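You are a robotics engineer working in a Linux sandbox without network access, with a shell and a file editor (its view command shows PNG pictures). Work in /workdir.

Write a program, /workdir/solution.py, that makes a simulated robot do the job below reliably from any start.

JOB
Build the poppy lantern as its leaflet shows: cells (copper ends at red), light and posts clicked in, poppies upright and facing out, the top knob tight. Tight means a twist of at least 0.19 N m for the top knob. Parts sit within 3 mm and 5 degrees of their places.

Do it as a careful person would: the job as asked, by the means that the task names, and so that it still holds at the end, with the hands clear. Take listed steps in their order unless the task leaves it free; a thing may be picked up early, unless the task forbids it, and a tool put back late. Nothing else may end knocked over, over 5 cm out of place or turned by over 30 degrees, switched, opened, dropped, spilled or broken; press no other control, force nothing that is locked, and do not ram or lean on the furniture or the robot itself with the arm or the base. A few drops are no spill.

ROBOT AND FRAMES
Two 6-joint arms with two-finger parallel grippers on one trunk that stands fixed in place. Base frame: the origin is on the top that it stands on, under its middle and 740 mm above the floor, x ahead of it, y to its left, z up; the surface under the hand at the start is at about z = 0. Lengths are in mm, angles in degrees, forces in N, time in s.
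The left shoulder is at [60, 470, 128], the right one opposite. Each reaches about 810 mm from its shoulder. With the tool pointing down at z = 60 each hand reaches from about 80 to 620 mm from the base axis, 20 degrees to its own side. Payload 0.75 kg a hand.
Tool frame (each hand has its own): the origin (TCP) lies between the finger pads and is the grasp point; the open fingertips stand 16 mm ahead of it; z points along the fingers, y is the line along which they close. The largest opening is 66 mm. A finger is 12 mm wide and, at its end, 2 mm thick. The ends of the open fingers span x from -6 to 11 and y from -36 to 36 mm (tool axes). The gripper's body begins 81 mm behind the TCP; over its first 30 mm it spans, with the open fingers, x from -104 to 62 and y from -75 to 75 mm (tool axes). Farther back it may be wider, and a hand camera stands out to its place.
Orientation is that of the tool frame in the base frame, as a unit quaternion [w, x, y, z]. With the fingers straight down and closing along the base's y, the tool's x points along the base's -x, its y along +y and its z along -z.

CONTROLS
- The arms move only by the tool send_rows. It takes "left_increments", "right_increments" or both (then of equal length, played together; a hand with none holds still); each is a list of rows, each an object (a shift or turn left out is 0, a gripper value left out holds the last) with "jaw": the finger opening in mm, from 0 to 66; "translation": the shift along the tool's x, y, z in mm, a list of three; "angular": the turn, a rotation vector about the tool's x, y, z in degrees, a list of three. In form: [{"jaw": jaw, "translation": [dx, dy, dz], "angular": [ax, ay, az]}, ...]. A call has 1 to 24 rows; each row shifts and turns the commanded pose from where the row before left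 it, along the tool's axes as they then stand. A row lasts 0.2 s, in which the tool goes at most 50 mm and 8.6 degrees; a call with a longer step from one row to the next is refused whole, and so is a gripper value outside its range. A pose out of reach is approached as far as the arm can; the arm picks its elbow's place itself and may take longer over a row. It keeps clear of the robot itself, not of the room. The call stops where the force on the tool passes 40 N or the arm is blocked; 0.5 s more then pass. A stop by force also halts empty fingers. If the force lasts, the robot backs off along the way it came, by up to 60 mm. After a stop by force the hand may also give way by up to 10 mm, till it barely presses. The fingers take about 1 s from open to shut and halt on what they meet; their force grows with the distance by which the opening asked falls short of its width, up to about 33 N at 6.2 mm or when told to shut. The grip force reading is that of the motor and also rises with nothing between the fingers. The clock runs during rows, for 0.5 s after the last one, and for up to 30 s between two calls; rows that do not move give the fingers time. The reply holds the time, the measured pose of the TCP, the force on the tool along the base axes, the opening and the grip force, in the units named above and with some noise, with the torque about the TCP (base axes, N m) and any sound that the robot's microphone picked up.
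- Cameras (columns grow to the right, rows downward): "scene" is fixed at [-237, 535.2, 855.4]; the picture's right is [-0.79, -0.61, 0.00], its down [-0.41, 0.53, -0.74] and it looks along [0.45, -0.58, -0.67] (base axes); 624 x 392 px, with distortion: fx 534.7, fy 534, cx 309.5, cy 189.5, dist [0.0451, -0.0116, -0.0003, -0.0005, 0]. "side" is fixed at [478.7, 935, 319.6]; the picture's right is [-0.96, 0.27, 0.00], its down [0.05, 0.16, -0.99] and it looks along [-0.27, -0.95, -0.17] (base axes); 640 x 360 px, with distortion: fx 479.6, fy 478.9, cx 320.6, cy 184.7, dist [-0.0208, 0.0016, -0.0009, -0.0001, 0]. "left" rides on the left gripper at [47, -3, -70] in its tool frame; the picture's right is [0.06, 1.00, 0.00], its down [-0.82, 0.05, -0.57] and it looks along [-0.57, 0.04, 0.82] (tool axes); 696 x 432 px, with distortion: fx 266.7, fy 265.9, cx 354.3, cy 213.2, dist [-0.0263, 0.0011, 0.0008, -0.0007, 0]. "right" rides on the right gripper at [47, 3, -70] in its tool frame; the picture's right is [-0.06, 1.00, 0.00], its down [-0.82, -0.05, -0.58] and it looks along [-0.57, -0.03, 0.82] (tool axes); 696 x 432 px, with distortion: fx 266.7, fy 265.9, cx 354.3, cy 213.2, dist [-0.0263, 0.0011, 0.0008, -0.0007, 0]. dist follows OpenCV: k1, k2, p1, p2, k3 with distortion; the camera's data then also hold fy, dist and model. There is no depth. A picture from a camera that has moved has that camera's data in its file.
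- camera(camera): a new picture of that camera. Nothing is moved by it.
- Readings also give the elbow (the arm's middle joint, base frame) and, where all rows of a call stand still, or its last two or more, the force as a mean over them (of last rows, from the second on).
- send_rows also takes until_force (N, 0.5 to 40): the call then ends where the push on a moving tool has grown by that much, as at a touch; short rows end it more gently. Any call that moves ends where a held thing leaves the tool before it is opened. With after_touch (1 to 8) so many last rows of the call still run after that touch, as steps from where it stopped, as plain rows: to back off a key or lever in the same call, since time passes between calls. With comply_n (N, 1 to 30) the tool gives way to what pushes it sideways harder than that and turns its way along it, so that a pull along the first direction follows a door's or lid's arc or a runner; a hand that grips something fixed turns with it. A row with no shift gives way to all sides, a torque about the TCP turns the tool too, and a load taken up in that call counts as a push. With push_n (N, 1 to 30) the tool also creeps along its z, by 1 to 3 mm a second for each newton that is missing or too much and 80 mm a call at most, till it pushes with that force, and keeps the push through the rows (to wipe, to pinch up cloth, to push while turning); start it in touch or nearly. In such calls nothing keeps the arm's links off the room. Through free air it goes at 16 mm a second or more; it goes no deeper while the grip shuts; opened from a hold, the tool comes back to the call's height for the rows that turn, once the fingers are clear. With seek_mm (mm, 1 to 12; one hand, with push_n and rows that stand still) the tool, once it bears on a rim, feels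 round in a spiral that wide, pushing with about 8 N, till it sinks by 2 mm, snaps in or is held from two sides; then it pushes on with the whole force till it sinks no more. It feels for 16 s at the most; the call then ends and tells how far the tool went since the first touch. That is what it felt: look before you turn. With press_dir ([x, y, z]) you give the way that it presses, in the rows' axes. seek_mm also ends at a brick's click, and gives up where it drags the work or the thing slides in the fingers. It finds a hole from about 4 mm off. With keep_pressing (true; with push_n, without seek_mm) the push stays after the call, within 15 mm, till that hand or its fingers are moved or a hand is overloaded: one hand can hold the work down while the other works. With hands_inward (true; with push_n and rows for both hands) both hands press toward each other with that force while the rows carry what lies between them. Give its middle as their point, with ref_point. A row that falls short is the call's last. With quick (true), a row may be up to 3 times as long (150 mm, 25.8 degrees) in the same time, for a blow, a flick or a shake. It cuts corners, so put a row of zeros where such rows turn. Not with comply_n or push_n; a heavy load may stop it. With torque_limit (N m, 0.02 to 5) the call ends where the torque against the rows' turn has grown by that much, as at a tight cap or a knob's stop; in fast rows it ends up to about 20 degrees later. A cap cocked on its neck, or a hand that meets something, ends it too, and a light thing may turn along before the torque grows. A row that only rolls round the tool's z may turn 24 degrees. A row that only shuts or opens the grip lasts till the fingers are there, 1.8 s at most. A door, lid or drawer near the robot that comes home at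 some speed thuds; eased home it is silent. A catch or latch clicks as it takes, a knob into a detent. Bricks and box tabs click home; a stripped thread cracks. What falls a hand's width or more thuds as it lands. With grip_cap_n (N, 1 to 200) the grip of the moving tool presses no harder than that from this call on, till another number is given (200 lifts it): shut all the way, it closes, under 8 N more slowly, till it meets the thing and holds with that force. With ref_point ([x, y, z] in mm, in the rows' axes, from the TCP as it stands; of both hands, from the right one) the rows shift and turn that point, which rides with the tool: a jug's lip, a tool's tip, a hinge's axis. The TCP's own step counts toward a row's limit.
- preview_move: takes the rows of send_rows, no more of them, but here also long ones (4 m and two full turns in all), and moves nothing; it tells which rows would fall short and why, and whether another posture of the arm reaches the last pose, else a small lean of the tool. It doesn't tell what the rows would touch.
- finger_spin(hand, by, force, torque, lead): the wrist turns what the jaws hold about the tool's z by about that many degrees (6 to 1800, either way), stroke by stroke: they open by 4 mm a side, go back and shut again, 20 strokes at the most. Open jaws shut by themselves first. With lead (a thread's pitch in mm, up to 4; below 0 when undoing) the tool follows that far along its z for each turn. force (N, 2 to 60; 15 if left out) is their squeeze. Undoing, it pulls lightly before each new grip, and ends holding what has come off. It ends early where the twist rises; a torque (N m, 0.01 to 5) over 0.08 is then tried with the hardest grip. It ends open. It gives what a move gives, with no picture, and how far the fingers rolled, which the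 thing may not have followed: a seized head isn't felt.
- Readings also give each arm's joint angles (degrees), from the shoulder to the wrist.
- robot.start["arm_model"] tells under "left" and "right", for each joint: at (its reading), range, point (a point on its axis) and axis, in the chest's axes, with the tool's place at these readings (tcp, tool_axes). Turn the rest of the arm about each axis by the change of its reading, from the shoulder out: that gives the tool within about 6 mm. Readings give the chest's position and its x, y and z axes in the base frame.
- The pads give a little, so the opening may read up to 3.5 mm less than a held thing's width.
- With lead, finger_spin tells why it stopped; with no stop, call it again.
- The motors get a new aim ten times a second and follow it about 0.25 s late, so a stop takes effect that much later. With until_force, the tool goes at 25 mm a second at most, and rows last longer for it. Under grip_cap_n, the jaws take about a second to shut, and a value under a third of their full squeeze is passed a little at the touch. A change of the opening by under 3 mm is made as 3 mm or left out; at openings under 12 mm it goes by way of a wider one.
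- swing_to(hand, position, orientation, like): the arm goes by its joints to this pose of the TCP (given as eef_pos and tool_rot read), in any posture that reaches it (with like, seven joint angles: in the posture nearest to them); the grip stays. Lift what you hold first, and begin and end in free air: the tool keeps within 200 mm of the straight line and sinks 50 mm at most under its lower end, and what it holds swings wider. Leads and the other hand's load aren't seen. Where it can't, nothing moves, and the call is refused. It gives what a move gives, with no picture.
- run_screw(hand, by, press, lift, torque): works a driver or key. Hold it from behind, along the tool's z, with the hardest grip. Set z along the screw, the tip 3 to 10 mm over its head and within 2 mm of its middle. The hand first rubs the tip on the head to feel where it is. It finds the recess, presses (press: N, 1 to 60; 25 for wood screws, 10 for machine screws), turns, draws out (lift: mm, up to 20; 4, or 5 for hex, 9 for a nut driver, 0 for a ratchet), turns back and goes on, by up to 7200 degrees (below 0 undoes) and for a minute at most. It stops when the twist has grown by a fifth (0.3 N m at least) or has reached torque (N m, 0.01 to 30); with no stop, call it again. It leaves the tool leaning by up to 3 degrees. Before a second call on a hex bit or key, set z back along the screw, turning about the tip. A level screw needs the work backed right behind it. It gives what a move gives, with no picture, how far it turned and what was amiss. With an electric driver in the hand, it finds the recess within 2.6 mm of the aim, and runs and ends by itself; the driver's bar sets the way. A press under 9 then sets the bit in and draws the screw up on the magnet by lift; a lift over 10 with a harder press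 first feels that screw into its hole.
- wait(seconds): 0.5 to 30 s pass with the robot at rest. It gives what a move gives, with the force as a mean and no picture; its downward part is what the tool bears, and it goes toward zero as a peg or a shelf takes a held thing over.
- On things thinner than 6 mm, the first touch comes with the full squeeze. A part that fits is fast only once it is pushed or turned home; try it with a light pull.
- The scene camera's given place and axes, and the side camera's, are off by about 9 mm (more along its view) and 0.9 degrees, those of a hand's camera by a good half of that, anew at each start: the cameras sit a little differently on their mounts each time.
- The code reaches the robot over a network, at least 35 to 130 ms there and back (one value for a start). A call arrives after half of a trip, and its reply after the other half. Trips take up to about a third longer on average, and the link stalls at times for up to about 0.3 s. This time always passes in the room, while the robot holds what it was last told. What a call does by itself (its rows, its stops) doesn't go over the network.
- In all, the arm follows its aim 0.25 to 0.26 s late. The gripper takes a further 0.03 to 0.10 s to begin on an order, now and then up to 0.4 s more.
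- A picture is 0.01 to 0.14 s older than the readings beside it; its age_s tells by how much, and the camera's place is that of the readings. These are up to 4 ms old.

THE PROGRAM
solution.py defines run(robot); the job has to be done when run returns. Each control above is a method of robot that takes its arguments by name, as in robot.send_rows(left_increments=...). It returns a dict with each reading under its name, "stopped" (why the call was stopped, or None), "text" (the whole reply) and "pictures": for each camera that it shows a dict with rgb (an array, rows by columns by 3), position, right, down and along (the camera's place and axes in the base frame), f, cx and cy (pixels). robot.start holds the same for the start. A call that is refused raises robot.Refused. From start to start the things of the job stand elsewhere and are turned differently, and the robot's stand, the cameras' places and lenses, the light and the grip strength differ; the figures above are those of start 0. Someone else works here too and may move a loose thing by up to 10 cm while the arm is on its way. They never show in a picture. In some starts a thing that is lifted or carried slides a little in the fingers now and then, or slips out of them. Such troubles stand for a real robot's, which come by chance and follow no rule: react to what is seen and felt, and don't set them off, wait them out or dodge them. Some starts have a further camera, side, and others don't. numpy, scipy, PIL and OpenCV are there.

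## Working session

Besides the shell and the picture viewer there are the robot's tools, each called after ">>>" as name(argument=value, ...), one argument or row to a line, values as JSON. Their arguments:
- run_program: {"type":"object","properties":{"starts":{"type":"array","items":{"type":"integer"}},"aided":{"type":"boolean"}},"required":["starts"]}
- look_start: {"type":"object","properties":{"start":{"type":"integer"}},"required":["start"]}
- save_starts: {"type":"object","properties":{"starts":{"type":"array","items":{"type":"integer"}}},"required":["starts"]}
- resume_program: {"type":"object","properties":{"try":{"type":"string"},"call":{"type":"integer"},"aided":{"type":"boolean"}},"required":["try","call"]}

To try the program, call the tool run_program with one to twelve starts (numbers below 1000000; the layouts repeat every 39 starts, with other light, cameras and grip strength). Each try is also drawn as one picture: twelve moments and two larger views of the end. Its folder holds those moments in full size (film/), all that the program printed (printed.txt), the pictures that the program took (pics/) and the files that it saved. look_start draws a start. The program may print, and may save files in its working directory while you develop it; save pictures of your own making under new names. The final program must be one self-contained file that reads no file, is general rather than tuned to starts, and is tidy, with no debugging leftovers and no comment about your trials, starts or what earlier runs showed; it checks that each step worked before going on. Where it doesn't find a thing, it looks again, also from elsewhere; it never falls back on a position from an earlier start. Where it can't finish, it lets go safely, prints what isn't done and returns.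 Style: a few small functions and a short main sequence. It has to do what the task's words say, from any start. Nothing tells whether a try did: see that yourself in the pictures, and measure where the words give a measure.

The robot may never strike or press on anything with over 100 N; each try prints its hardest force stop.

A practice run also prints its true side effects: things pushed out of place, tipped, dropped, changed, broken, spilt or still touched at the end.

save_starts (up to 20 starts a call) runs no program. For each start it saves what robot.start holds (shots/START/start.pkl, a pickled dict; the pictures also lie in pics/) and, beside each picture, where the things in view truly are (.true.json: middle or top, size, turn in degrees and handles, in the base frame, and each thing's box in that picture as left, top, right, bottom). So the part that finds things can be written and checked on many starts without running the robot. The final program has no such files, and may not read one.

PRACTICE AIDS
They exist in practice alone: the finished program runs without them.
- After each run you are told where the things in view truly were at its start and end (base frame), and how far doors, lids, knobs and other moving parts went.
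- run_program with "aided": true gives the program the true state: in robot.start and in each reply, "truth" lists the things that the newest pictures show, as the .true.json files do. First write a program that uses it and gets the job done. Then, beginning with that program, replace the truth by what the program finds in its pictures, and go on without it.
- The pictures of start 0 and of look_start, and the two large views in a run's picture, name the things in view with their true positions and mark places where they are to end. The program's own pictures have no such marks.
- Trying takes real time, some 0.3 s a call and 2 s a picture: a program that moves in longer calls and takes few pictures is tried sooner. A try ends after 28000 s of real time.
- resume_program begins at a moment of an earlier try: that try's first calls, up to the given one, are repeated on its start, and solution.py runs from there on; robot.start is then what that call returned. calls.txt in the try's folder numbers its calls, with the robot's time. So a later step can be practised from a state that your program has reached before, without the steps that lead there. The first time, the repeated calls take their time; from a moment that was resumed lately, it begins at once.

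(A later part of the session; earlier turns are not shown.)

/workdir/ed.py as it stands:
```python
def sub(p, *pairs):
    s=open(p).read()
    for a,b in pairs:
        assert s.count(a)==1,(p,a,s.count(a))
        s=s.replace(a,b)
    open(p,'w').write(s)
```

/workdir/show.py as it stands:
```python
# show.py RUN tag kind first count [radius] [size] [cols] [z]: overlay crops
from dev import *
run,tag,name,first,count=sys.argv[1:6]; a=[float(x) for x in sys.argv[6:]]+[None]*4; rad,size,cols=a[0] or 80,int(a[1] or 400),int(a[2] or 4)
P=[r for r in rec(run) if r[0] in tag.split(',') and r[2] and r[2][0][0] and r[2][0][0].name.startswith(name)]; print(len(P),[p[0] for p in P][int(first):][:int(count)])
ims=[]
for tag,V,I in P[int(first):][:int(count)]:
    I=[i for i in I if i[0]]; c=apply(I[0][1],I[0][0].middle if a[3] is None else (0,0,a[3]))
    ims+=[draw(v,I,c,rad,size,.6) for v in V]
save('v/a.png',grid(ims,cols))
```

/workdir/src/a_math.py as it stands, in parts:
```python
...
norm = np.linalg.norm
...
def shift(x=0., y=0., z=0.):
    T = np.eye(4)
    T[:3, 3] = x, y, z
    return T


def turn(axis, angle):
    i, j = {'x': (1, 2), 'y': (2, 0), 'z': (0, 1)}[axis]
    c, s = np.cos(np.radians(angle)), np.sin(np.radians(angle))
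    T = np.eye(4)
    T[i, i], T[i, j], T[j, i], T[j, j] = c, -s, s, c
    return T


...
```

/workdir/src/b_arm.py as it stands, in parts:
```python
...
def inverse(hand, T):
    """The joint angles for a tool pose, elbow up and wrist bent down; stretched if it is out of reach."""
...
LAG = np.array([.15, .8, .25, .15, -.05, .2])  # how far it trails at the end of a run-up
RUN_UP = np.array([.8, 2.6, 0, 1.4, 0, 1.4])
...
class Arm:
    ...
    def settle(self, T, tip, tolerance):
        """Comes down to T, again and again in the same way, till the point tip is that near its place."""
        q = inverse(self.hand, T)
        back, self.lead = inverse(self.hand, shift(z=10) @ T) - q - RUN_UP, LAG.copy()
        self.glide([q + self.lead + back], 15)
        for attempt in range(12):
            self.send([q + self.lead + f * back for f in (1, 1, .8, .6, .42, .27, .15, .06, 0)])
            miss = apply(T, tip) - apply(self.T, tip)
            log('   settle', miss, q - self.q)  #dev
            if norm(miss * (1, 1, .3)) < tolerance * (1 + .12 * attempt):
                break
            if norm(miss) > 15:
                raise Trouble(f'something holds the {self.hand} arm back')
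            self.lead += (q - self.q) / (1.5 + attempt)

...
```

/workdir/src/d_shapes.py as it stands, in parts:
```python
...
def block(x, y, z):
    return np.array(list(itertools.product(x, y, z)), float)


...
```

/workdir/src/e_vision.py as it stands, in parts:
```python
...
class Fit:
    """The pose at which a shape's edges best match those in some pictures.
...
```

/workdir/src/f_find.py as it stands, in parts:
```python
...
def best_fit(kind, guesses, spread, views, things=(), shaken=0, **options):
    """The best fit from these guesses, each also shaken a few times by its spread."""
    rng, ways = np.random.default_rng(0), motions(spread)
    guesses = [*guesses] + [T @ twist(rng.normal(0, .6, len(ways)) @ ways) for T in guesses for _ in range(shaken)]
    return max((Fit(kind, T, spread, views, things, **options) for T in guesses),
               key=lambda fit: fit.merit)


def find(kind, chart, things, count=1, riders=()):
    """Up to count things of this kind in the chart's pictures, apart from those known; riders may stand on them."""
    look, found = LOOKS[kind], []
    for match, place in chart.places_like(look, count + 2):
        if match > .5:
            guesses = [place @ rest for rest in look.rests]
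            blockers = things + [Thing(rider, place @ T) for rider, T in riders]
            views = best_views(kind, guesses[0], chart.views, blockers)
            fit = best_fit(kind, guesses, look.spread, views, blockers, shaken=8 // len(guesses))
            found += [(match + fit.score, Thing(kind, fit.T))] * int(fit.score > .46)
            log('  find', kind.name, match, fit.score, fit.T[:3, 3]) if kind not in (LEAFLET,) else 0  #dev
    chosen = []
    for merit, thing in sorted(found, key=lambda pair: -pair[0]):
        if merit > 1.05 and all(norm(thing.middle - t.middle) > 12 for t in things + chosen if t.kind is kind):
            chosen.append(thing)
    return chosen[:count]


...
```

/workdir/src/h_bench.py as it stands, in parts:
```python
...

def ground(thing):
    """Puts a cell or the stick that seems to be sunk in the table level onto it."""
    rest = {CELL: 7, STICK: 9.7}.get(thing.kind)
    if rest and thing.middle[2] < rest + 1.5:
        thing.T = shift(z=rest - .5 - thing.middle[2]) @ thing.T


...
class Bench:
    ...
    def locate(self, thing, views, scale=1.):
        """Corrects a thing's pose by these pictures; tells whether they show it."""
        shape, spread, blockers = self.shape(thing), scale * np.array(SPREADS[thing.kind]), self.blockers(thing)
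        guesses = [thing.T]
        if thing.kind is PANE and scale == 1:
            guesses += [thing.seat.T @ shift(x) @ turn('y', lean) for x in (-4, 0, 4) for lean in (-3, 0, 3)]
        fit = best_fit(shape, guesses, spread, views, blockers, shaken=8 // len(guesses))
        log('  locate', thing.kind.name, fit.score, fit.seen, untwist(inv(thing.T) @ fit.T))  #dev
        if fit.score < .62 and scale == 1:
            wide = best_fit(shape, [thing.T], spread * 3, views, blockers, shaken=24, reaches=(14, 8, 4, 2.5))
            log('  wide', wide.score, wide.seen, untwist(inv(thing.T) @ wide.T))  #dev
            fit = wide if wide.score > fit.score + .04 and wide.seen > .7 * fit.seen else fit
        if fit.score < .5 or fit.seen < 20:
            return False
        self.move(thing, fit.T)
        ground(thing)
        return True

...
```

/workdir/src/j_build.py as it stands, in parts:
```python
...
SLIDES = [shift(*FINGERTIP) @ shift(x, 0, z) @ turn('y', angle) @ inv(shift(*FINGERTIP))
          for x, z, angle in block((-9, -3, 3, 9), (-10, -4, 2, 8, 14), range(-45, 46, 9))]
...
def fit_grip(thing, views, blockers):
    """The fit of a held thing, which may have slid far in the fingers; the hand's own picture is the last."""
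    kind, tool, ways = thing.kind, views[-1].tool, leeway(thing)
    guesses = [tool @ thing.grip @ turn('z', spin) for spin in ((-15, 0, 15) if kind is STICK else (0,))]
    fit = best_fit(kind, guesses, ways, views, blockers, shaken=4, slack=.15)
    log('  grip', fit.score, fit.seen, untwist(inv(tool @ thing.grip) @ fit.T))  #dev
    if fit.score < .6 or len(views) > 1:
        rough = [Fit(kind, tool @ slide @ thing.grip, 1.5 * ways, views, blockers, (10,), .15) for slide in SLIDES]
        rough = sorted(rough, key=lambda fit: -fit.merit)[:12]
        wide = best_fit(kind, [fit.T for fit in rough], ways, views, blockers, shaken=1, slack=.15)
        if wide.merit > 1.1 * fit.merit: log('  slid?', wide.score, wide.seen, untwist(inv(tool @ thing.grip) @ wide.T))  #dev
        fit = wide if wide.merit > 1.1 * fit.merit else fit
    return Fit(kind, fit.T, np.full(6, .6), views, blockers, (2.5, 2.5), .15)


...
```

```bash
cd /workdir && python - <<'E'
from ed import sub
sub('src/b_arm.py',
('''        back, self.lead = inverse(self.hand, shift(z=10) @ T) - q - RUN_UP, LAG.copy()
''','''        back, self.lead = inverse(self.hand, shift(z=10) @ T) - q - RUN_UP, LAG.copy()
        back[1] = min(back[1], -RUN_UP[1])
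'''),
('if norm(miss) > 15:','if norm(miss) > 20:'))
sub('src/f_find.py',
('''def find(kind''','''def wide_fit(kind, guesses, spread, views, things, reach, **options):
    """The best fit from the few of many guesses that look best at a first glance."""
    rough = [Fit(kind, T, spread, views, things, (reach,), **options) for T in guesses]
    return best_fit(kind, [fit.T for fit in sorted(rough, key=lambda fit: -fit.merit)[:10]], spread, views, things,
                    shaken=1, **options)


def find(kind'''))
sub('src/h_bench.py',
('''            wide = best_fit(shape, [thing.T], spread * 3, views, blockers, shaken=24, reaches=(14, 8, 4, 2.5))
''','''            nudged = [shift(*thing.middle + (x, y, 0)) @ turn('z', angle) @ shift(*-thing.middle) @ thing.T
                      for x, y, angle in spread[0] * NUDGES]
            wide = wide_fit(shape, nudged, spread, views, blockers, 14)
'''),
('''

def ground(''','''NUDGES = 2.3 * block(range(-2, 3), range(-2, 3), (-1, 0, 1))


def ground('''))
sub('src/j_build.py',
('''        rough = [Fit(kind, tool @ slide @ thing.grip, 1.5 * ways, views, blockers, (10,), .15) for slide in SLIDES]
        rough = sorted(rough, key=lambda fit: -fit.merit)[:12]
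        wide = best_fit(kind, [fit.T for fit in rough], ways, views, blockers, shaken=1, slack=.15)
''','''        wide = wide_fit(kind, [tool @ slide @ thing.grip for slide in SLIDES], 1.3 * ways, views, blockers, 10, slack=.15)
'''))
E
./build.sh y4; cat t52.py | head -30; sed -n 20,28p src/h_bench.py
```

```text
# wide in-hand search on records with made-up slides
from dev import *
def slid(grip,x,z,a): return shift(*FINGERTIP)@shift(x,0,z)@turn('y',a)@inv(shift(*FINGERTIP))@grip
rng=np.random.default_rng(1)
def search(th,V,blockers):
    tool=V[-1].tool
    G=[tool@slid(th.grip,*s) for s in block((-9,-3,3,9),(-10,-4,2,8,14),range(-36,37,9))]
    R=sorted((Fit(th.kind,T,leeway(th)*1.5,V,blockers,(10,),.15) for T in G),key=lambda f:-f.merit)[:12]
    return [Fit(th.kind,f.T,leeway(th),V,blockers,slack=.15) for f in R]
for run in sys.argv[1:]:
    out={}; n=0
    for tag,V,I in rec(run):
        if tag!='grip': continue
        K,T=I[0]; key=(K.name,len(V))
        if len(out.get(key,()))>=2: continue
        th=Thing(K,T); g=inv(V[-1].tool)@T; s=rng.uniform((-7,-7,-25),(7,7,25)); th.grip=slid(g,*s)
        bl=[Thing(V[-1].fingers,V[-1].tool)] if len(V)>1 else []
        t=time.time(); F=search(th,V,bl); t=time.time()-t
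        e=lambda f: norm(apply(f.T,K.balls[:,:3])-apply(T,K.balls[:,:3]),axis=1).max()
        a=max(F,key=lambda f:f.merit); b=max(F,key=lambda f:f.score*min(1,f.seen/30))
        out.setdefault(key,[]).append('%d:%.0f/%d:%.0f(%.0fs)'%(100*a.score,e(a),100*b.score,e(b),t))
    print(run,' | '.join(f'{k[0][:5]}{k[1]} '+' '.join(v) for k,v in out.items()),flush=True)
         (BASE, KNOB): [(shift(z=167.5), 3)]}
COUNTS = {CELL: 2, STICK: 1, POST: 4, PANE: 4, FRAME: 1, ROOF: 1, KNOB: 1}
FAR = 3, 3, 1.5, .4, .4, 4
SPREADS = {BASE: FLAT, STAND: FAR, RACK: FAR, FRAME: FAR, ROOF: FAR, KNOB: (3, 3, 1.5, .3, .3, 10),
           CELL: (3, 3, 2, .01, 4, 4), STICK: (3, 3, 3, 4, 4, 12), POST: (1.5, 1.5, .7, .8, .8, 3),
           PANE: (1, 1, .5, .4, 1.5, 1)}
NUDGES = 2.3 * block(range(-2, 3), range(-2, 3), (-1, 0, 1))
```

>>> run_program(
  starts=[0,1,3,4,5,8,11,12],
  aided=true,
)

```text
start 0: the program ran to its end; ended at 1847 s after 877 calls; force stops 0; side effects: none; picture: runs/027_start0/film.png
truly, at the start (base frame, mm): lantern base middle [229.0, -102.0, 21.0], turned -97.0 degrees; poppy pane middle [135.0, 119.0, 52.0], turned -124.0 degrees; poppy pane middle [165.0, 98.0, 52.0], turned -124.0 degrees; poppy pane middle [199.0, 75.0, 52.0], turned -124.0 degrees; poppy pane middle [229.0, 55.0, 52.0], turned -124.0 degrees; top frame middle [373.0, -337.0, 24.0], turned -166.0 degrees; lantern roof middle [395.0, -104.0, 19.0], turned -91.0 degrees; lantern cell middle [90.0, -111.0, 7.0], turned 85.0 degrees; lantern cell middle [129.0, -312.0, 13.0], turned 145.0 degrees; light stick middle [408.0, -213.0, 10.0], turned -140.0 degrees; grooved post middle [238.0, -260.0, 65.0], turned -90.0 degrees; grooved post middle [238.0, -299.0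, 65.0], turned -90.0 degrees; grooved post middle [237.0, -338.0, 65.0], turned -90.0 degrees; grooved post middle [237.0, -377.0, 65.0], turned -90.0 degrees; top knob middle [374.0, 98.0, 15.0], turned 141.0 degrees; spacer sleeve middle [360.0, 456.0, 26.0], turned 90.0 degrees
truly, at the end (base frame, mm): lantern base middle [219.0, -108.0, 21.0], turned -96.0 degrees; poppy pane middle [214.0, -154.0, 74.0], turned -6.0 degrees; poppy pane middle [264.0, -112.0, 74.0], turned 84.0 degrees; poppy pane middle [223.0, -62.0, 74.0], turned 174.0 degrees; poppy pane middle [173.0, -103.0, 74.0], turned -96.0 degrees; top frame middle [219.0, -107.0, 146.0], turned 173.0 degrees; lantern roof middle [218.0, -108.0, 145.0], turned -98.0 degrees; lantern cell middle [193.0, -105.0, 37.0], turned -95.0 degrees; light stick middle [219.0, -108.0, 52.0], turned -8.0 degrees; grooved post middle [269.0, -67.0, 73.0], turned -95.0 degrees; grooved post middle [260.0, -158.0, 73.0], turned -96.0 degrees; grooved post middle [168.0, -148.0, 73.0], turned -7.0 degrees; grooved post middle [178.0, -57.0, 73.0], turned -96.0 degrees; top knob middle [219.0, -107.0, 178.0], turned 107.0 degrees; motor driver middle [276.0, 415.0, 22.0], turned -90.0 degrees; motor driver middle [276.0, 375.0, 22.0], turned -90.0 degrees

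start 1: the program ran to its end; ended at 1398 s after 734 calls; force stops 0; side effects: none; picture: runs/027_start1/film.png
truly, at the start (base frame, mm): lantern base middle [248.0, -205.0, 21.0], turned -88.0 degrees; poppy pane middle [157.0, -9.0, 52.0], turned -87.0 degrees; poppy pane middle [193.0, -7.0, 52.0], turned -87.0 degrees; poppy pane middle [234.0, -5.0, 52.0], turned -87.0 degrees; poppy pane middle [269.0, -3.0, 52.0], turned -87.0 degrees; top frame middle [396.0, -416.0, 24.0], turned -80.0 degrees; lantern roof middle [396.0, -213.0, 19.0], turned -97.0 degrees; lantern cell middle [40.0, -177.0, 7.0], turned 107.0 degrees; lantern cell middle [238.0, -348.0, 17.0], turned -87.0 degrees; light stick middle [137.0, -133.0, 10.0], turned 48.0 degrees; grooved post middle [285.0, -323.0, 65.0], turned -87.0 degrees; grooved post middle [286.0, -362.0, 65.0], turned -87.0 degrees; grooved post middle [288.0, -401.0, 65.0], turned -87.0 degrees; grooved post middle [290.0, -440.0, 65.0], turned -87.0 degrees; top knob middle [386.0, -14.0, 15.0], turned -117.0 degrees; fan guard middle [390.0, 450.0, 5.0], turned -90.0 degrees
truly, at the end (base frame, mm): lantern base middle [248.0, -204.0, 21.0], turned -88.0 degrees; poppy pane middle [202.0, -206.0, 74.0], turned -88.0 degrees; poppy pane middle [246.0, -158.0, 74.0], turned -178.0 degrees; poppy pane middle [250.0, -250.0, 74.0], turned 2.0 degrees; poppy pane middle [294.0, -202.0, 74.0], turned 92.0 degrees; top frame middle [247.0, -204.0, 146.0], turned 2.0 degrees; lantern roof middle [247.0, -203.0, 145.0], turned -89.0 degrees; lantern cell middle [274.0, -203.0, 37.0], turned -88.0 degrees; lantern cell middle [222.0, -205.0, 37.0], turned -88.0 degrees; light stick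 middle [248.0, -204.0, 52.0], turned 2.0 degrees; grooved post middle [295.0, -249.0, 73.0], turned -88.0 degrees; grooved post middle [292.0, -157.0, 73.0], turned 2.0 degrees; grooved post middle [203.0, -252.0, 73.0], turned 2.0 degrees; grooved post middle [200.0, -160.0, 73.0], turned 1.0 degrees; top knob middle [247.0, -204.0, 178.0], turned -106.0 degrees; spacer sleeve middle [360.0, 356.0, 26.0], turned 90.0 degrees

start 3: the program ran to its end; ended at 1528 s after 786 calls; force stops 0; side effects: none; picture: runs/027_start3/film.png
truly, at the start (base frame, mm): lantern base middle [190.0, -141.0, 21.0], turned 101.0 degrees; poppy pane middle [216.0, 54.0, 52.0], turned -105.0 degrees; poppy pane middle [251.0, 44.0, 52.0], turned -105.0 degrees; poppy pane middle [290.0, 33.0, 52.0], turned -105.0 degrees; poppy pane middle [325.0, 23.0, 52.0], turned -105.0 degrees; top frame middle [391.0, -300.0, 24.0], turned -86.0 degrees; lantern roof middle [346.0, -133.0, 19.0], turned -86.0 degrees; lantern cell middle [58.0, -264.0, 7.0], turned -33.0 degrees; lantern cell middle [243.0, -282.0, 17.0], turned -93.0 degrees; light stick middle [433.0, -436.0, 10.0], turned 36.0 degrees; grooved post middle [292.0, -261.0, 65.0], turned -93.0 degrees; grooved post middle [290.0, -300.0, 65.0], turned -93.0 degrees; grooved post middle [287.0, -339.0, 65.0], turned -93.0 degrees; grooved post middle [285.0, -378.0, 65.0], turned -93.0 degrees; top knob middle [430.0, -33.0, 15.0], turned -107.0 degrees; spacer sleeve middle [360.0, 406.0, 26.0], turned 90.0 degrees
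truly, at the end (base frame, mm): lantern base middle [191.0, -143.0, 21.0], turned 101.0 degrees; poppy pane middle [145.0, -151.0, 74.0], turned -80.0 degrees; poppy pane middle [182.0, -97.0, 74.0], turned -170.0 degrees; poppy pane middle [236.0, -134.0, 74.0], turned 101.0 degrees; poppy pane middle [199.0, -188.0, 74.0], turned 11.0 degrees; top frame middle [190.0, -142.0, 146.0], turned -80.0 degrees; lantern roof middle [190.0, -142.0, 145.0], turned -81.0 degrees; lantern cell middle [165.0, -147.0, 37.0], turned 100.0 degrees; lantern cell middle [216.0, -138.0, 38.0], turned 101.0 degrees; light stick middle [191.0, -143.0, 52.0], turned -169.0 degrees; grooved post middle [244.0, -179.0, 73.0], turned -79.0 degrees; grooved post middle [227.0, -89.0, 73.0], turned -79.0 degrees; grooved post middle [154.0, -196.0, 73.0], turned -79.0 degrees; grooved post middle [137.0, -106.0, 73.0], turned 11.0 degrees; top knob middle [190.0, -142.0, 178.0], turned -96.0 degrees; spacer sleeve middle [360.0, 406.0, 26.0], turned 90.0 degrees

start 4: the program ran to its end; ended at 1744 s after 865 calls; force stops 0; side effects: none; picture: runs/027_start4/film.png
truly, at the start (base frame, mm): lantern base middle [265.0, -119.0, 21.0], turned -78.0 degrees; poppy pane middle [163.0, 39.0, 52.0], turned -93.0 degrees; poppy pane middle [199.0, 37.0, 52.0], turned -93.0 degrees; poppy pane middle [240.0, 34.0, 52.0], turned -93.0 degrees; poppy pane middle [276.0, 32.0, 52.0], turned -93.0 degrees; top frame middle [443.0, -377.0, 24.0], turned 96.0 degrees; lantern roof middle [444.0, -135.0, 19.0], turned -83.0 degrees; lantern cell middle [126.0, -249.0, 7.0], turned -162.0 degrees; lantern cell middle [266.0, -235.0, 13.0], turned 65.0 degrees;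 light stick middle [415.0, -263.0, 10.0], turned 25.0 degrees; grooved post middle [328.0, -244.0, 65.0], turned -93.0 degrees; grooved post middle [326.0, -283.0, 65.0], turned -93.0 degrees; grooved post middle [324.0, -322.0, 65.0], turned -93.0 degrees; grooved post middle [322.0, -361.0, 65.0], turned -93.0 degrees; top knob middle [441.0, 27.0, 15.0], turned -46.0 degrees; spacer sleeve middle [410.0, 406.0, 26.0], turned 90.0 degrees
truly, at the end (base frame, mm): lantern base middle [278.0, -119.0, 21.0], turned -80.0 degrees; poppy pane middle [233.0, -126.0, 74.0], turned -81.0 degrees; poppy pane middle [271.0, -73.0, 74.0], turned -171.0 degrees; poppy pane middle [324.0, -110.0, 74.0], turned 99.0 degrees; poppy pane middle [286.0, -163.0, 74.0], turned 10.0 degrees; top frame middle [278.0, -118.0, 146.0], turned 99.0 degrees; lantern roof middle [278.0, -118.0, 145.0], turned -82.0 degrees; lantern cell middle [253.0, -123.0, 37.0], turned -80.0 degrees; lantern cell middle [304.0, -114.0, 37.0], turned -81.0 degrees; light stick middle [278.0, -119.0, 52.0], turned -168.0 degrees; grooved post middle [316.0, -66.0, 73.0], turned -80.0 degrees; grooved post middle [241.0, -172.0, 73.0], turned -80.0 degrees; grooved post middle [331.0, -156.0, 73.0], turned -170.0 degrees; grooved post middle [225.0, -81.0, 73.0], turned -80.0 degrees; top knob middle [278.0, -118.0, 178.0], turned -51.0 degrees; motor driver middle [326.0, 365.0, 22.0], turned -90.0 degrees

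start 5: the program ran to its end; ended at 1389 s after 650 calls; force stops 0; side effects: none; picture: runs/027_start5/film.png
truly, at the start (base frame, mm): lantern base middle [157.0, -31.0, 21.0], turned -113.0 degrees; poppy pane middle [166.0, 133.0, 52.0], turned -76.0 degrees; poppy pane middle [201.0, 142.0, 52.0], turned -76.0 degrees; poppy pane middle [241.0, 152.0, 52.0], turned -76.0 degrees; poppy pane middle [276.0, 161.0, 52.0], turned -76.0 degrees; top frame middle [438.0, -201.0, 24.0], turned -97.0 degrees; lantern roof middle [389.0, -21.0, 19.0], turned -105.0 degrees; lantern cell middle [182.0, -215.0, 7.0], turned -117.0 degrees; lantern cell middle [212.0, -151.0, 10.0], turned 151.0 degrees; light stick middle [404.0, -367.0, 10.0], turned -71.0 degrees; grooved post middle [340.0, -161.0, 65.0], turned -93.0 degrees; grooved post middle [338.0, -200.0, 65.0], turned -93.0 degrees; grooved post middle [336.0, -239.0, 65.0], turned -93.0 degrees; grooved post middle [334.0, -278.0, 65.0], turned -93.0 degrees; top knob middle [374.0, 126.0, 15.0], turned 167.0 degrees; panel rack middle [221.0, 147.0, 10.0], turned -76.0 degrees
truly, at the end (base frame, mm): lantern base middle [157.0, -30.0, 21.0], turned -115.0 degrees; poppy pane middle [116.0, -11.0, 74.0], turned -115.0 degrees; poppy pane middle [177.0, 11.0, 74.0], turned 155.0 degrees; poppy pane middle [199.0, -50.0, 74.0], turned 65.0 degrees; poppy pane middle [138.0, -71.0, 74.0], turned -25.0 degrees; top frame middle [157.0, -30.0, 146.0], turned -26.0 degrees; lantern roof middle [158.0, -30.0, 145.0], turned -117.0 degrees; lantern cell middle [181.0, -41.0, 37.0], turned -116.0 degrees; lantern cell middle [134.0, -19.0, 37.0], turned -115.0 degrees; light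 stick middle [158.0, -30.0, 52.0], turned -28.0 degrees; grooved post middle [96.0, -52.0, 73.0], turned -115.0 degrees; grooved post middle [135.0, 31.0, 73.0], turned -115.0 degrees; grooved post middle [179.0, -92.0, 73.0], turned -115.0 degrees; grooved post middle [219.0, -8.0, 73.0], turned -115.0 degrees; top knob middle [157.0, -30.0, 184.0], turned 110.0 degrees; motor driver middle [326.0, 345.0, 22.0], turned -90.0 degrees

start 8: the program ran to its end; ended at 1068 s after 435 calls; force stops 0; side effects: none; picture: runs/027_start8/film.png
truly, at the start (base frame, mm): lantern base middle [124.0, -138.0, 21.0], turned -61.0 degrees; poppy pane middle [148.0, 29.0, 52.0], turned -80.0 degrees; poppy pane middle [184.0, 35.0, 52.0], turned -80.0 degrees; poppy pane middle [224.0, 42.0, 52.0], turned -80.0 degrees; poppy pane middle [259.0, 48.0, 52.0], turned -80.0 degrees; top frame middle [401.0, -332.0, 24.0], turned 93.0 degrees; lantern roof middle [381.0, -154.0, 19.0], turned 11.0 degrees; lantern cell middle [114.0, -293.0, 7.0], turned 77.0 degrees; lantern cell middle [240.0, -285.0, 17.0], turned -87.0 degrees; light stick middle [-8.0, -322.0, 10.0], turned -164.0 degrees; grooved post middle [287.0, -259.0, 65.0], turned -87.0 degrees; grooved post middle [289.0, -298.0, 65.0], turned -87.0 degrees; grooved post middle [291.0, -337.0, 65.0], turned -87.0 degrees; grooved post middle [294.0, -376.0, 65.0], turned -87.0 degrees; top knob middle [343.0, -23.0, 15.0], turned 160.0 degrees; panel rack middle [204.0, 38.0, 10.0], turned -80.0 degrees
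truly, at the end (base frame, mm): lantern base middle [124.0, -137.0, 21.0], turned -61.0 degrees; poppy pane middle [148.0, 29.0, 52.0], turned -80.0 degrees; poppy pane middle [184.0, 35.0, 52.0], turned -80.0 degrees; poppy pane middle [224.0, 42.0, 52.0], turned -80.0 degrees; poppy pane middle [259.0, 48.0, 52.0], turned -80.0 degrees; top frame middle [401.0, -332.0, 24.0], turned 93.0 degrees; lantern roof middle [381.0, -154.0, 19.0], turned 11.0 degrees; lantern cell middle [147.0, -125.0, 37.0], turned -62.0 degrees; lantern cell middle [101.0, -150.0, 37.0], turned -61.0 degrees; light stick middle [-8.0, -322.0, 10.0], turned -164.0 degrees; grooved post middle [285.0, -259.0, 65.0], turned -86.0 degrees; grooved post middle [288.0, -298.0, 65.0], turned -86.0 degrees; grooved post middle [290.0, -337.0, 65.0], turned -86.0 degrees; grooved post middle [293.0, -376.0, 65.0], turned -86.0 degrees; top knob middle [343.0, -23.0, 15.0], turned 160.0 degrees; motor driver middle [276.0, 365.0, 22.0], turned -90.0 degrees

start 11: the program ran to its end; ended at 2190 s after 1022 calls; force stops 0; side effects: none; picture: runs/027_start11/film.png
truly, at the start (base frame, mm): lantern base middle [224.0, -31.0, 21.0], turned -101.0 degrees; poppy pane middle [110.0, 151.0, 52.0], turned -85.0 degrees; poppy pane middle [146.0, 154.0, 52.0], turned -85.0 degrees; poppy pane middle [187.0, 158.0, 52.0], turned -85.0 degrees; poppy pane middle [223.0, 162.0, 52.0], turned -85.0 degrees; top frame middle [382.0, -285.0, 24.0], turned -103.0 degrees; lantern roof middle [387.0, -127.0, 19.0], turned 93.0 degrees; lantern cell middle [157.0, -155.0, 11.0], turned -8.0 degrees; lantern cell middle [233.0, -215.0, 17.0], turned 79.0 degrees; light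 stick middle [84.0, -77.0, 10.0], turned -140.0 degrees; grooved post middle [280.0, -166.0, 65.0], turned -90.0 degrees; grooved post middle [280.0, -205.0, 65.0], turned -90.0 degrees; grooved post middle [280.0, -244.0, 65.0], turned -90.0 degrees; grooved post middle [280.0, -283.0, 65.0], turned -90.0 degrees; top knob middle [373.0, 108.0, 15.0], turned 164.0 degrees; lantern leaflet middle [575.0, -56.0, 133.0], turned -90.0 degrees
truly, at the end (base frame, mm): lantern base middle [216.0, -39.0, 21.0], turned -103.0 degrees; poppy pane middle [226.0, 6.0, 74.0], turned 167.0 degrees; poppy pane middle [172.0, -28.0, 74.0], turned -103.0 degrees; poppy pane middle [206.0, -83.0, 74.0], turned -13.0 degrees; top frame middle [216.0, -39.0, 146.0], turned -104.0 degrees; lantern roof middle [216.0, -38.0, 145.0], turned 76.0 degrees; lantern cell middle [241.0, -44.0, 37.0], turned -103.0 degrees; lantern cell middle [191.0, -33.0, 38.0], turned -103.0 degrees; light stick middle [216.0, -39.0, 52.0], turned -13.0 degrees; grooved post middle [251.0, -94.0, 73.0], turned -103.0 degrees; grooved post middle [161.0, -73.0, 73.0], turned -103.0 degrees; grooved post middle [271.0, -4.0, 73.0], turned -102.0 degrees; grooved post middle [181.0, 16.0, 73.0], turned -103.0 degrees; top knob middle [216.0, -39.0, 178.0], turned 104.0 degrees; motor driver middle [276.0, 385.0, 22.0], turned -90.0 degrees; motor driver middle [276.0, 425.0, 22.0], turned -90.0 degrees

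start 12: the program ran to its end; ended at 2065 s after 988 calls; force stops 0; side effects: none; picture: runs/027_start12/film.png
truly, at the start (base frame, mm): lantern base middle [251.0, -75.0, 21.0], turned -96.0 degrees; poppy pane middle [213.0, 114.0, 52.0], turned -89.0 degrees; poppy pane middle [249.0, 115.0, 52.0], turned -89.0 degrees; poppy pane middle [290.0, 115.0, 52.0], turned -89.0 degrees; poppy pane middle [326.0, 116.0, 52.0], turned -89.0 degrees; top frame middle [442.0, -266.0, 24.0], turned -88.0 degrees; lantern roof middle [436.0, -110.0, 19.0], turned -94.0 degrees; lantern cell middle [120.0, -248.0, 7.0], turned -141.0 degrees; lantern cell middle [275.0, -171.0, 7.0], turned 3.0 degrees; light stick middle [364.0, -393.0, 10.0], turned 1.0 degrees; grooved post middle [330.0, -216.0, 65.0], turned -90.0 degrees; grooved post middle [330.0, -255.0, 65.0], turned -90.0 degrees; grooved post middle [330.0, -294.0, 65.0], turned -90.0 degrees; grooved post middle [330.0, -333.0, 65.0], turned -90.0 degrees; top knob middle [378.0, 51.0, 15.0], turned -153.0 degrees; panel rack middle [270.0, 115.0, 10.0], turned -89.0 degrees
truly, at the end (base frame, mm): lantern base middle [251.0, -74.0, 21.0], turned -96.0 degrees; poppy pane middle [206.0, -69.0, 74.0], turned -96.0 degrees; poppy pane middle [256.0, -28.0, 74.0], turned 174.0 degrees; poppy pane middle [298.0, -79.0, 74.0], turned 84.0 degrees; poppy pane middle [247.0, -120.0, 74.0], turned -6.0 degrees; top frame middle [252.0, -74.0, 146.0], turned -96.0 degrees; lantern roof middle [253.0, -73.0, 145.0], turned -96.0 degrees; lantern cell middle [226.0, -72.0, 38.0], turned -96.0 degrees; light stick middle [252.0, -74.0, 52.0], turned -6.0 degrees; grooved post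 middle [292.0, -125.0, 73.0], turned -96.0 degrees; grooved post middle [302.0, -33.0, 73.0], turned -6.0 degrees; grooved post middle [201.0, -115.0, 73.0], turned -96.0 degrees; grooved post middle [210.0, -24.0, 73.0], turned -6.0 degrees; top knob middle [329.0, 47.0, 13.0], turned -102.0 degrees; motor driver middle [326.0, 415.0, 22.0], turned -90.0 degrees; motor driver middle [326.0, 375.0, 22.0], turned -90.0 degrees
```

```bash
cd /workdir; ./pr.sh $(ls runs | grep ^027_) | sed 's/ f0//g; s/<CELL[^>]*>//g; s/ [gp][67][0-9]([0-7],[0-4])//g'
```

```text
== 027_start0 |68 cell R15 >7 S67(2,6) g67(2,6) f8 seek5 seek5 <BLOCKED> >13 b44(4,1) W69(6,1) S67(1,4) seek5 seek5 <BLOCKED> >9 b62(3,1) seek4 seek3 <BLOCKED> >13~ @-3 |157 cell R0 >7 * @-1 |189 cell R0 >11 * @0 |222 light R18~ >16~ @-1 |243 light R46 l69(1,9) g67(2,16) >44 g59(0,15) <REPLAN> >44 * @0 |278 post R0 >0 * seek-2 @-2 |304 post R0 >0 * seek-1 @-1 |327 post R0 >0 seek11 seek10 <BLOCKED> >0 * seek-1 @-1 |368 post R0 >0 * seek-5 @-5 |399 pane R3 >0 @1 |441 pane R2 >0 @1 |483 pane R14 >13 @1 |529 pane R15 r70(3,0) p59 <TRUTH moved panel rack [182. 87. 10.] -> [175. 91. 10.] tilt 0 call 540> >14 @0 P100(5,3) |570 pane R2 b59 W59 >0 @-2 b62 W62 |615 top R0 g61 >0 g33 <REPLAN> >0 S32(8,17) g32(8,16) <REPLAN> >0 S33(2,8) g32(3,8) <REPLAN> >0~ @1 |649 top R0 t32 W67(1,11) >0 @-2 |680 roof R0 >0 seek-0 @-0 |709 knob R29 >30 @-1 k70(0,4) P100(0,4) |737 tight R0........ M0.32 M0.37 @-5  
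== 027_start1 |68 cell R21 >6 * @-2 |102 cell R1 >6 * @-3 |132 light R2~ >1~ @-1 |154 light R46 l64(2,5) g72(1,15) >45 g66(0,16) <REPLAN> >44 g62 * seek-0 @-0 |189 post R0 >0 * seek-2 @-3 |227 post R0 >0 * seek-0 @-0 |252 post R0 >0 * @0 |282 post R0 s75(3,0) <TRUTH moved parts stand [242. -383. 10.] -> [233. -385. 10.] tilt 0 call 294> >0 g61 * @-2 |313 pane R3 >0 @-1 |357 pane R3 >0 @-1 |399 pane R2 r69(4,0) >0 @0 |445 pane R2 >0 @-1 |488 top R0 >0 @-1 |526 roof R0 >0 seek-1 @-1 |562 knob R0 >0 @-1 |593 tight R0........ M0.33 M0.33 M0.43 @-4  
== 027_start11 |69 cell R21 >7 seek4 seek4 <BLOCKED> >6 b69(5,0) seek6 <CALL 136 send_rows None row 2 (row 2: joint 6 at its end (1 is at the shoulder); short by 0.0 mm and 0.0 degrees) [-1.5, -3.2, 0.5]> seek6 <BLOCKED> >11 b71(3,1) seek5 seek5 <BLOCKED> >20~ @-1 |174 cell L0 c73(4,1) >9 b74(3,0) * @-1 |207 cell R5 c75(3,1) >7 * @-2 |242 light R46 g71(0,23) >45 g61(1,23) <REPLAN> >45 g61 * seek-1 @-2 |278 post R0 >0 * seek-3 @-3 |306 post R0 >0 seek8 seek7 <BLOCKED> >0 * seek-5 @-5 |362 post R0 >0 * seek-3 @-3 |390 post R0 >1 * @0 |423 pane L2 >2 <Setback: row 1 steps farther than a row can; nothing moved.> r67(3,1) >0 S74 @-2 |495 pane L14 >16 @-4 |538 pane L15 >14~ r69(4,1) @-2 |569 pane L15 >11~ @-2 |606 pane L15 >14~ @-1 |637 pane L30 <TRUTH moved poppy pane [223. 162. 52.] -> [231. 165. 52.] tilt 4 call 648> <TRUTH moved panel rack [166. 156. 10.] -> [174. 162. 10.] tilt 0 call 648> >27 @-1 |685 pane R30 r56(3,1) W69(5,1) >30 @-1 P100(4,2) |729 pane R2 >1 @-1 |774 top R0 >0 @-1 |810 roof R0 >0 g62 @-2 |847 knob L15 >13 @-1 |879 tight R0........ M0.33 M0.42 @-3  
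== 027_start12 |66 cell R0 >7 * @-2 |99 cell R1 >7 * @-4 |139 light R45 >44 * seek-1 @-1 |168 post R0 >0 * seek-1 @-1 |200 post R0 >0 * @-2 |230 post R0 >0 * @-4 |271 post R0 s75(3,0) <TRUTH moved parts stand [285. -275. 10.] -> [276. -281. 10.] tilt 0 call 283> >0 * @-2 |304 pane R15 >14 <BLOCKED> >14 @-1 |375 pane L15 >13 S65(6,0) @-0 |428 pane L30 >29 @1 |478 pane R30 r66(3,1) p51 >29 <BLOCKED> >29 S72(7,0) @-0 P100(4,2) |553 pane R2 b62 >0 @-2 P100(4,3) |592 pane R2 b61 W60 >0 @-1 |631 top R0 t60 >0 seek-1 @-1 |663 roof R0 >0 g56 @-1 |706 knob R15 k66 g60 >12 <CALL 729 send_rows None thud> @-0 <TRUTH moved top knob [378. 51. 15.] -> [329. 47. 13.] tilt 90 call 731> k28(6,1) W42(6,12) k40(5,3) W41(6,6) <Setback: the knob is not where it was.> r76(3,0) |765 knob R0 k48 W45(8,0) <Setback: the knob is not where it was.> <Setback: no grasp takes the knob on.> |817 knob L29 k39(2,12) W42(8,5) <Setback: the knob is not where it was.> b62 |846 knob L14 k49 W50(1,8) <Setback: the knob is not where it was.> <Setback: a knob was not found.> <Setback: a knob was not found.> b61 W61 |919 knob L29 k49 W48 <Setback: the knob is not where it was.> |947 knob R0 k49 W51 <Setback: the knob is not where it was.> |977 knob L30 k43(2,6) W50(5,2) k44 <Setback: the knob is not where it was.> <Giving up: too many tries have failed.> <Not done: 1 knob not fitted, knob not tight.>  
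== 027_start3 |69 cell R0 >9 * @-1 |106 cell R22 >7 * @1 |142 light R33 l59(3,5) W70(3,17) >60 * seek-1 @-1 |174 post R0 >0 * seek-2 @-2 |205 post R0 >0 * seek-1 @-1 |234 post R0 <TRUTH moved parts stand [244. -317. 10.] -> [236. -319. 10.] tilt 0 call 245> >1 * @-4 |267 post R0 >0 * @0 |295 pane R3 r57 W57 >0 @-2 |336 pane R2 p62 p61 >0 @-1 P100(5,3) |381 pane R3 >0 @-1 |423 pane R3 >0 @-1 P100(5,3) |466 pane R2 b57 W57 p70(9,6) p62 >0 @-0 |507 pane R14 r73(4,0) p59 <TRUTH moved panel rack [271. 38. 10.] -> [268. 30. 10.] tilt 0 call 518> >14 @-1 |551 top R0 t59 >0 @-1 |582 roof R0 >0 @-1 |617 knob R0 k65(4,1) g59 >1 @1 |646 tight R0........ M0.32 M0.38 @-2  
== 027_start4 |68 cell R0 >8 * @-0 |100 cell R18 >25 f8 seek0 seek-0 <BLOCKED> >25 S71(2,6) g72(2,6) seek-0 seek-0 <BLOCKED> >31 b69(5,0) seek-0 seek-0 <BLOCKED> >28~ @-2 |220 cell R0 <TRUTH moved lantern base [265. -119. 21.] -> [278. -119. 21.] tilt 0 call 224> c52(4,3) W72 >8 b70(6,1) * @-1 |259 light R16 >75 * seek-3 @-3 |291 post R0 >0 seek8 seek6 <BLOCKED> >0 S73(6,2) * seek-1 @-1 |346 post R0 >0 * @-5 |379 post R0 >0 * seek-1 @-1 |404 post R0 >0 * seek-2 @-2 |435 pane R3 p61 >0 @1 |483 pane R2 >0 g62 @0 |532 pane R2 >0 @-0 |579 pane R2 >1 @1 |627 top R0 >0 @-4 |659 roof R0 >0 g60 seek-0 @-0 |696 knob R14 k70(3,1) >14 @-1 |724 tight R0........ M0.33 M0.40 @-4  
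== 027_start5 |69 cell R1 >7 * @-3 |106 cell R8 >7 * @-2 |142 light R46 >45 g61 * seek-2 @-2 |174 post R0 >0 * @-2 |206 post R0 >0 * seek-3 @-3 |235 post R0 >1 * @-1 |266 post R0 >1 * seek-3 @-3 |295 pane L2 >0 @1 |340 pane L2 >0 @-1 |386 pane L16 >14 @-1 |432 pane L29 p56(3,6) W62(7,2) p48 <Setback: the pane is not where it was.> |461 pane R30 >29 f-56 <REPLAN> >30 @-1 |514 top R0 >0 @-0 <Setback: a roof was not found.> |569 roof R0 >0 g62 @-1 |603 knob L0 >1 @-1 |634 tight L0 M0.36 @-10  
== 027_start8 |66 cell R1 >6 * @-3 |100 cell R21 >6 * @-2 |137 light R46 <CALL 142 send_rows None row 3 (row 3: the arm would meet the robot's body; short by 4.0 mm and 0.0 degrees)> <Setback: the right arm could not follow.> |171 light R47 <CALL 176 send_rows None row 4 (row 4: the arm would meet the robot's body; short by 4.0 mm and 0.0 degrees)> <Setback: the right arm could not follow.> r61 W62 |202 light R46 <CALL 207 send_rows None row 3 (row 3: the arm would meet the robot's body; short by 4.0 mm and 0.0 degrees)> <Setback: the right arm could not follow.> |232 light R60 l48(2,7) W45(9,13) <Setback: the light stick is not where it was.> r62 |260 light R46 <CALL 265 send_rows None row 4 (row 4: the arm would meet the robot's body; short by 4.0 mm and 0.0 degrees)> <Setback: the right arm could not follow.> |290 light R47 l26(4,8) W34(4,19) <Setback: the light stick is not where it was.> |319 light R49 l50(3,5) W56(9,17) <CALL 328 send_rows None row 4 (row 4: the arm would meet the robot's body; short by 4.0 mm and 0.0 degrees)> <Setback: the right arm could not follow.> |352 light R50 l41(3,2) W69(10,1) <CALL 371 send_rows None row 2 (row 2: the arm would meet the robot's body; short by 4.0 mm and 0.0 degrees)> <Setback: the right arm could not follow.> r62 W62 |396 light R47 <CALL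 401 send_rows None row 3 (row 3: the arm would meet the robot's body; short by 4.0 mm and 0.0 degrees)> <Setback: the right arm could not follow.> r60 W60 |425 light R46 <CALL 430 send_rows None row 3 (row 3: the arm would meet the robot's body; short by 5.0 mm and 0.0 degrees)> <Setback: the right arm could not follow.> <Giving up: too many tries have failed.> <Not done: 1 light stick not fitted, 4 post not fitted, 4 pane not fitted, 1 top frame not fitted, 1 roof not fitted, 1 knob not fitted, knob not tight>  
```

```bash
cd /workdir && sed -n '/^PICK knob/,$p' runs/027_start5/printed.txt | grep -v '^ *$' | cut -c1-150 | tail -42; grep -h " roll " runs/026_start6/printed.txt | head -12; sed -n '/^PICK tighten/,$p' runs/026_start6/printed.txt | head -16 | cut -c1-150
```

```text
PICK knob left lean 0.01 True call 603
 locate knob 0.64 49.46 [1.19 0.66 -2.25 -0.25 -0.11 0.14]
 settle [0.18 -1.7 -2.1 ] [-0.23 0.5 -0.4 0.24 0.04 -0.32]
 settle [-0.68 -0.09 -3.11] [-0.09 0.3 0.14 0.06 -0.24 -0.09]
 settle [-0.75 -0.99 -1.61] [-0.18 0.29 -0.15 0.07 0.05 -0.2 ]
 settle [-0.47 -0.15 -1.24] [-0.04 -0. 0.27 -0.05 -0.37 0.11]
 locate knob 0.66 96.89 [0.06 -0.11 -1.11 -0.14 -0.04 0.09]
 down [0.12 0.24 -0.19] [0.35 0.36 0.57] F [1.6 -1.1 4.9] w 35.0 0.0
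 shut [0.12 0.24 -0.05] [0.24 0.55 0.18] F [-1.2 0.5 6.6] w 24.5 33.1
 up [0.6 0.63 -0.05] [-0.17 2.04 -3.74] F [1.9 -1.4 -8.3] w 24.5 33.4
 grip 0.74 36.35 [0.23 -0.58 -0.18 -0.51 -0.3 -0.17]
 fine 0.74 37.08 [0.3 -0.56 -0.21 -0.52 -0.35 -0.13]
PLACE lean 1.01 True call 616
 locate base 0.7 717.07 [0.03 0.17 -0.91 0.26 0.27 0.17]
 anchor right 0.7 616.51 [-0.21 0.31 -0.04 -0.03 0.2 0.01]
 anchor left 0.73 101.54 [0.24 -0.31 -0.93 0.13 -0.04 -0.04]
 grip 0.63 74.97 [-0.22 -0.69 0.58 -0.74 -0.12 0.11]
 fine 0.65 74.64 [-0.5 -0.84 0.54 -0.88 -0.26 0.24]
 settle [-0.28 -2.07 -3.28] [-0.1 0.91 -0.93 0.06 0.4 -0.07]
 settle [-0.45 -0.28 -2.75] [-0.08 0.39 -0.13 0.07 0.13 0.13]
 settle [-0.94 -0.62 -1.57] [-0.12 0.14 0.07 -0. -0.13 0.09]
 settle [-0. -0.34 -0.65] [-0.03 0.04 0.06 0.06 -0.13 -0.14]
 z 2.5 [0.26 0.14 -0.15] [0.24 0.27 2.15] F [0.9 -2.9 4.6] w 24.5 32.9
 z -0.5 [0.1 0.14 -0.02] [0.26 -0.12 0.74] F [2.4 -14.7 13.4] w 24.5 32.3
 open [0.27 -0.03 -0.2 ] [0.86 -0.01 -0.81] F [-2.7 10.5 -2.7] w 34.6 0.1
 locate base 0.7 715.81 [-0.45 -0.02 -0.54 0.07 0.13 -0.09]
 locate knob 0.69 89.87 [-0.23 -0.14 -0.01 0.31 -0.3 1.93]
 placed 1 1 [-0.23 -0.14 -0.01 0.31 -0.3 1.93]
PICK tighten left lean 0 True call 634
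 locate base 0.74 119.01 [-0.24 -0.41 -0.16 0.22 -0.03 -0.1 ]
 locate knob 0.76 49.3 [0.71 0.69 -2.32 -0.21 -0.11 1.05]
 settle [-1.42 -2.03 -4.58] [-0.27 0.82 -0.52 0.16 0.19 -0.1 ]
 settle [-0.01 -0.73 -0.72] [-0.04 0.21 -0.23 0.05 0.04 -0.14]
 locate knob 0.76 97.79 [-0.04 0.14 -0.66 0.06 0.02 -0.07]
 down [1.52 0.12 -0.02] [1.22 -0.48 -10.82] F [5.2 -20.7 4. ] w 34.6 0.0
 shut [1.36 0.12 -0.04] [1.22 -0.48 -11.13] F [4.7 -20.2 3.5] w 26.6 33.1
 roll 30.47 2.79 0.36 26.6 0.1
 open [1.33 0.37 -19.84] [1.93 0.43 -10.42] F [3.4 -14.7 2.1] w 35.3 0.0
Done: the lantern is built.
CELL [180.0, -41.0, 37.0] 2 [30.0, 45.0] -114.0
CELL [133.0, -20.0, 37.0] 11 [29.0, 46.0] -114.0
 roll 8.43 2.52 0.28 24.4 -0.3
 roll 12.46 2.5 0.36 24.4 -1.1
PICK tighten left lean 0 True call 606
 locate base 0.75 126.1 [-0.72 0.18 0.05 0.01 0.06 0.13]
 locate knob 0.75 45.31 [-0.23 1.7 -2.07 -0.17 -0.08 -2.97]
 settle [-0.25 -0.49 -3.26] [0.15 0.67 -0.48 -0.46 0.48 0.57]
 settle [-1.2 -0.52 -0.43] [-0.06 0.15 -0.17 -0.22 0.11 -0.26]
 settle [-0.5 0.08 -0.94] [0.08 -0.07 0.31 -0.31 -0.21 0.27]
 locate knob 0.73 93.73 [0.08 0.12 -0.19 0. 0.14 0.36]
 down [1.1 -0.08 -0.03] [0.87 -0.62 -8.47] F [3.1 -15. 4.8] w 34.6 0.0
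 shut [0.94 -0.1 -0.19] [0.78 -0.62 -8.49] F [2.8 -11.6 3.9] w 21.7 27.5
 stroke [161.35 -11.84 180.56] 22.0 6.6
 stroke [161.35 -11.64 179.47] 21.8 3.9
 stroke [161.25 -11.35 181.17] 22.6 -0.9
 stroke [161.16 -11.85 181.15] 22.8 0.2
 stroke [161.36 -11.64 180.56] 22.7 2.9
 stroke [161.36 -11.65 180.64] 23.5 6.3
 stroke [161.35 -11.25 181.34] 24.2 -0.2
```

```bash
cd /workdir && export OMP_NUM_THREADS=1; sed -n '/^PICK knob/,$p' runs/027_start12/printed.txt | grep -v '^ *$' | cut -c1-150 | head -36; python show.py 027_start12 pick,grip,lost knob 0 4 35 240 4
```

```text
PICK knob right lean 15.2 True call 706
 locate knob 0.66 45.41 [0.88 -1.21 -2.5 -0.17 -0.16 -0.39]
 settle [0.17 0.19 -0.78] [-0.07 0.46 -0.79 0.21 0.51 -0.37]
 locate knob 0.72 84.95 [-0.27 0.14 -0.16 0.12 -0.08 -0.28]
 down [0.09 0.11 -0.03] [-2.11 1.03 -0.4 ] F [1.2 1.2 3.7] w 34.6 0.0
 shut [-0.36 0.43 -0.18] [-2.45 0.45 -2.59] F [-9.7 -20.7 0. ] w 24.4 33.3
 up [-0.93 0.76 -0.21] [-3.77 -1.23 -10.59] F [2. 2. -7.] w 24.4 33.1
 grip 0.59 45.0 [0.64 -0.4 0.61 -0.79 -1.81 -0.06]
 fine 0.6 45.0 [0.6 -0.46 0.66 -0.88 -1.85 -0.02]
PLACE lean 12.01 True call 718
 locate base 0.69 619.06 [0.63 -0.75 -0.52 -0.15 -0.16 -0.02]
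 anchor left 0.71 499.26 [0.41 0.06 -0.46 -0.11 -0.04 0.06]
 anchor right 0.63 118.0 [-0.44 -0.14 0.14 0.1 -0. -0.08]
 grip 0.64 81.52 [-0.48 0.1 1.26 -0.79 -1.95 0.47]
 fine 0.64 80.58 [-0.46 0.05 1.25 -0.88 -2.02 0.64]
 settle [-0.04 -0.3 -0.17] [-0.09 -0.14 0.23 0.17 -0.21 -0.13]
 z 2.5 [-0.17 -0.08 -0.04] [-0.17 0.16 3.07] F [0.3 1. 5.4] w 24.4 33.2
 z -0.5 [-0.01 -0.13 0.01] [0.15 1.15 1.47] F [2.8 4.9 12.7] w 24.4 33.0
 CALL 729 send_rows None thud
 open [-0.03 0.13 -0.14] [-1.04 0.86 -0.5 ] F [0. -0.2 1.7] w 34.6 0.2
TRUTH moved top knob [378. 51. 15.] -> [329. 47. 13.] tilt 90 call 731
 locate base 0.71 622.98 [-0.61 0.41 -0.15 0.2 0.14 0.02]
 locate knob 0.29 86.03 [-6.48 0.2 -1.41 -0.13 -0.09 1.46]
 wide 0.42 86.24 [6.12 -4.7 -0.63 0.04 -0.06 12.41]
 locate knob 0.4 120.44 [5.22 1.64 -1.83 -0.22 -0.14 3.41]
 wide 0.41 117.83 [5.62 1.39 -1.59 0.08 -0.15 5.61]
Setback: the knob is not where it was.
 locate base 0.64 1338.58 [0.92 -0.94 0.19 -0.26 -0.06 -0.09]
 locate stand 0.75 1014.39 [-2.47 -2.16 0.46 -0.14 -0.19 0.01]
 locate rack 0.76 1108.79 [-2.64 0.02 1.47 -0.28 0.03 0.09]
 find knob 0.97 0.53 [325.95 49. 0.08]
 find knob 0.65 0 [540. 34. 0.]
 find knob 0.6 0 [540. -5. 0.]
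wall [200. -672. 450.] 0.0 [0. 0. 1.] 0.0
beyond [475. 500. 140.] 0.0 [0. 0. 1.] 0.0
base [249.6 -72.28 19.46] -95.75 [0.01 0.01 1. ] 0.0
10 ['pick', 'grip', 'grip', 'lost']
```

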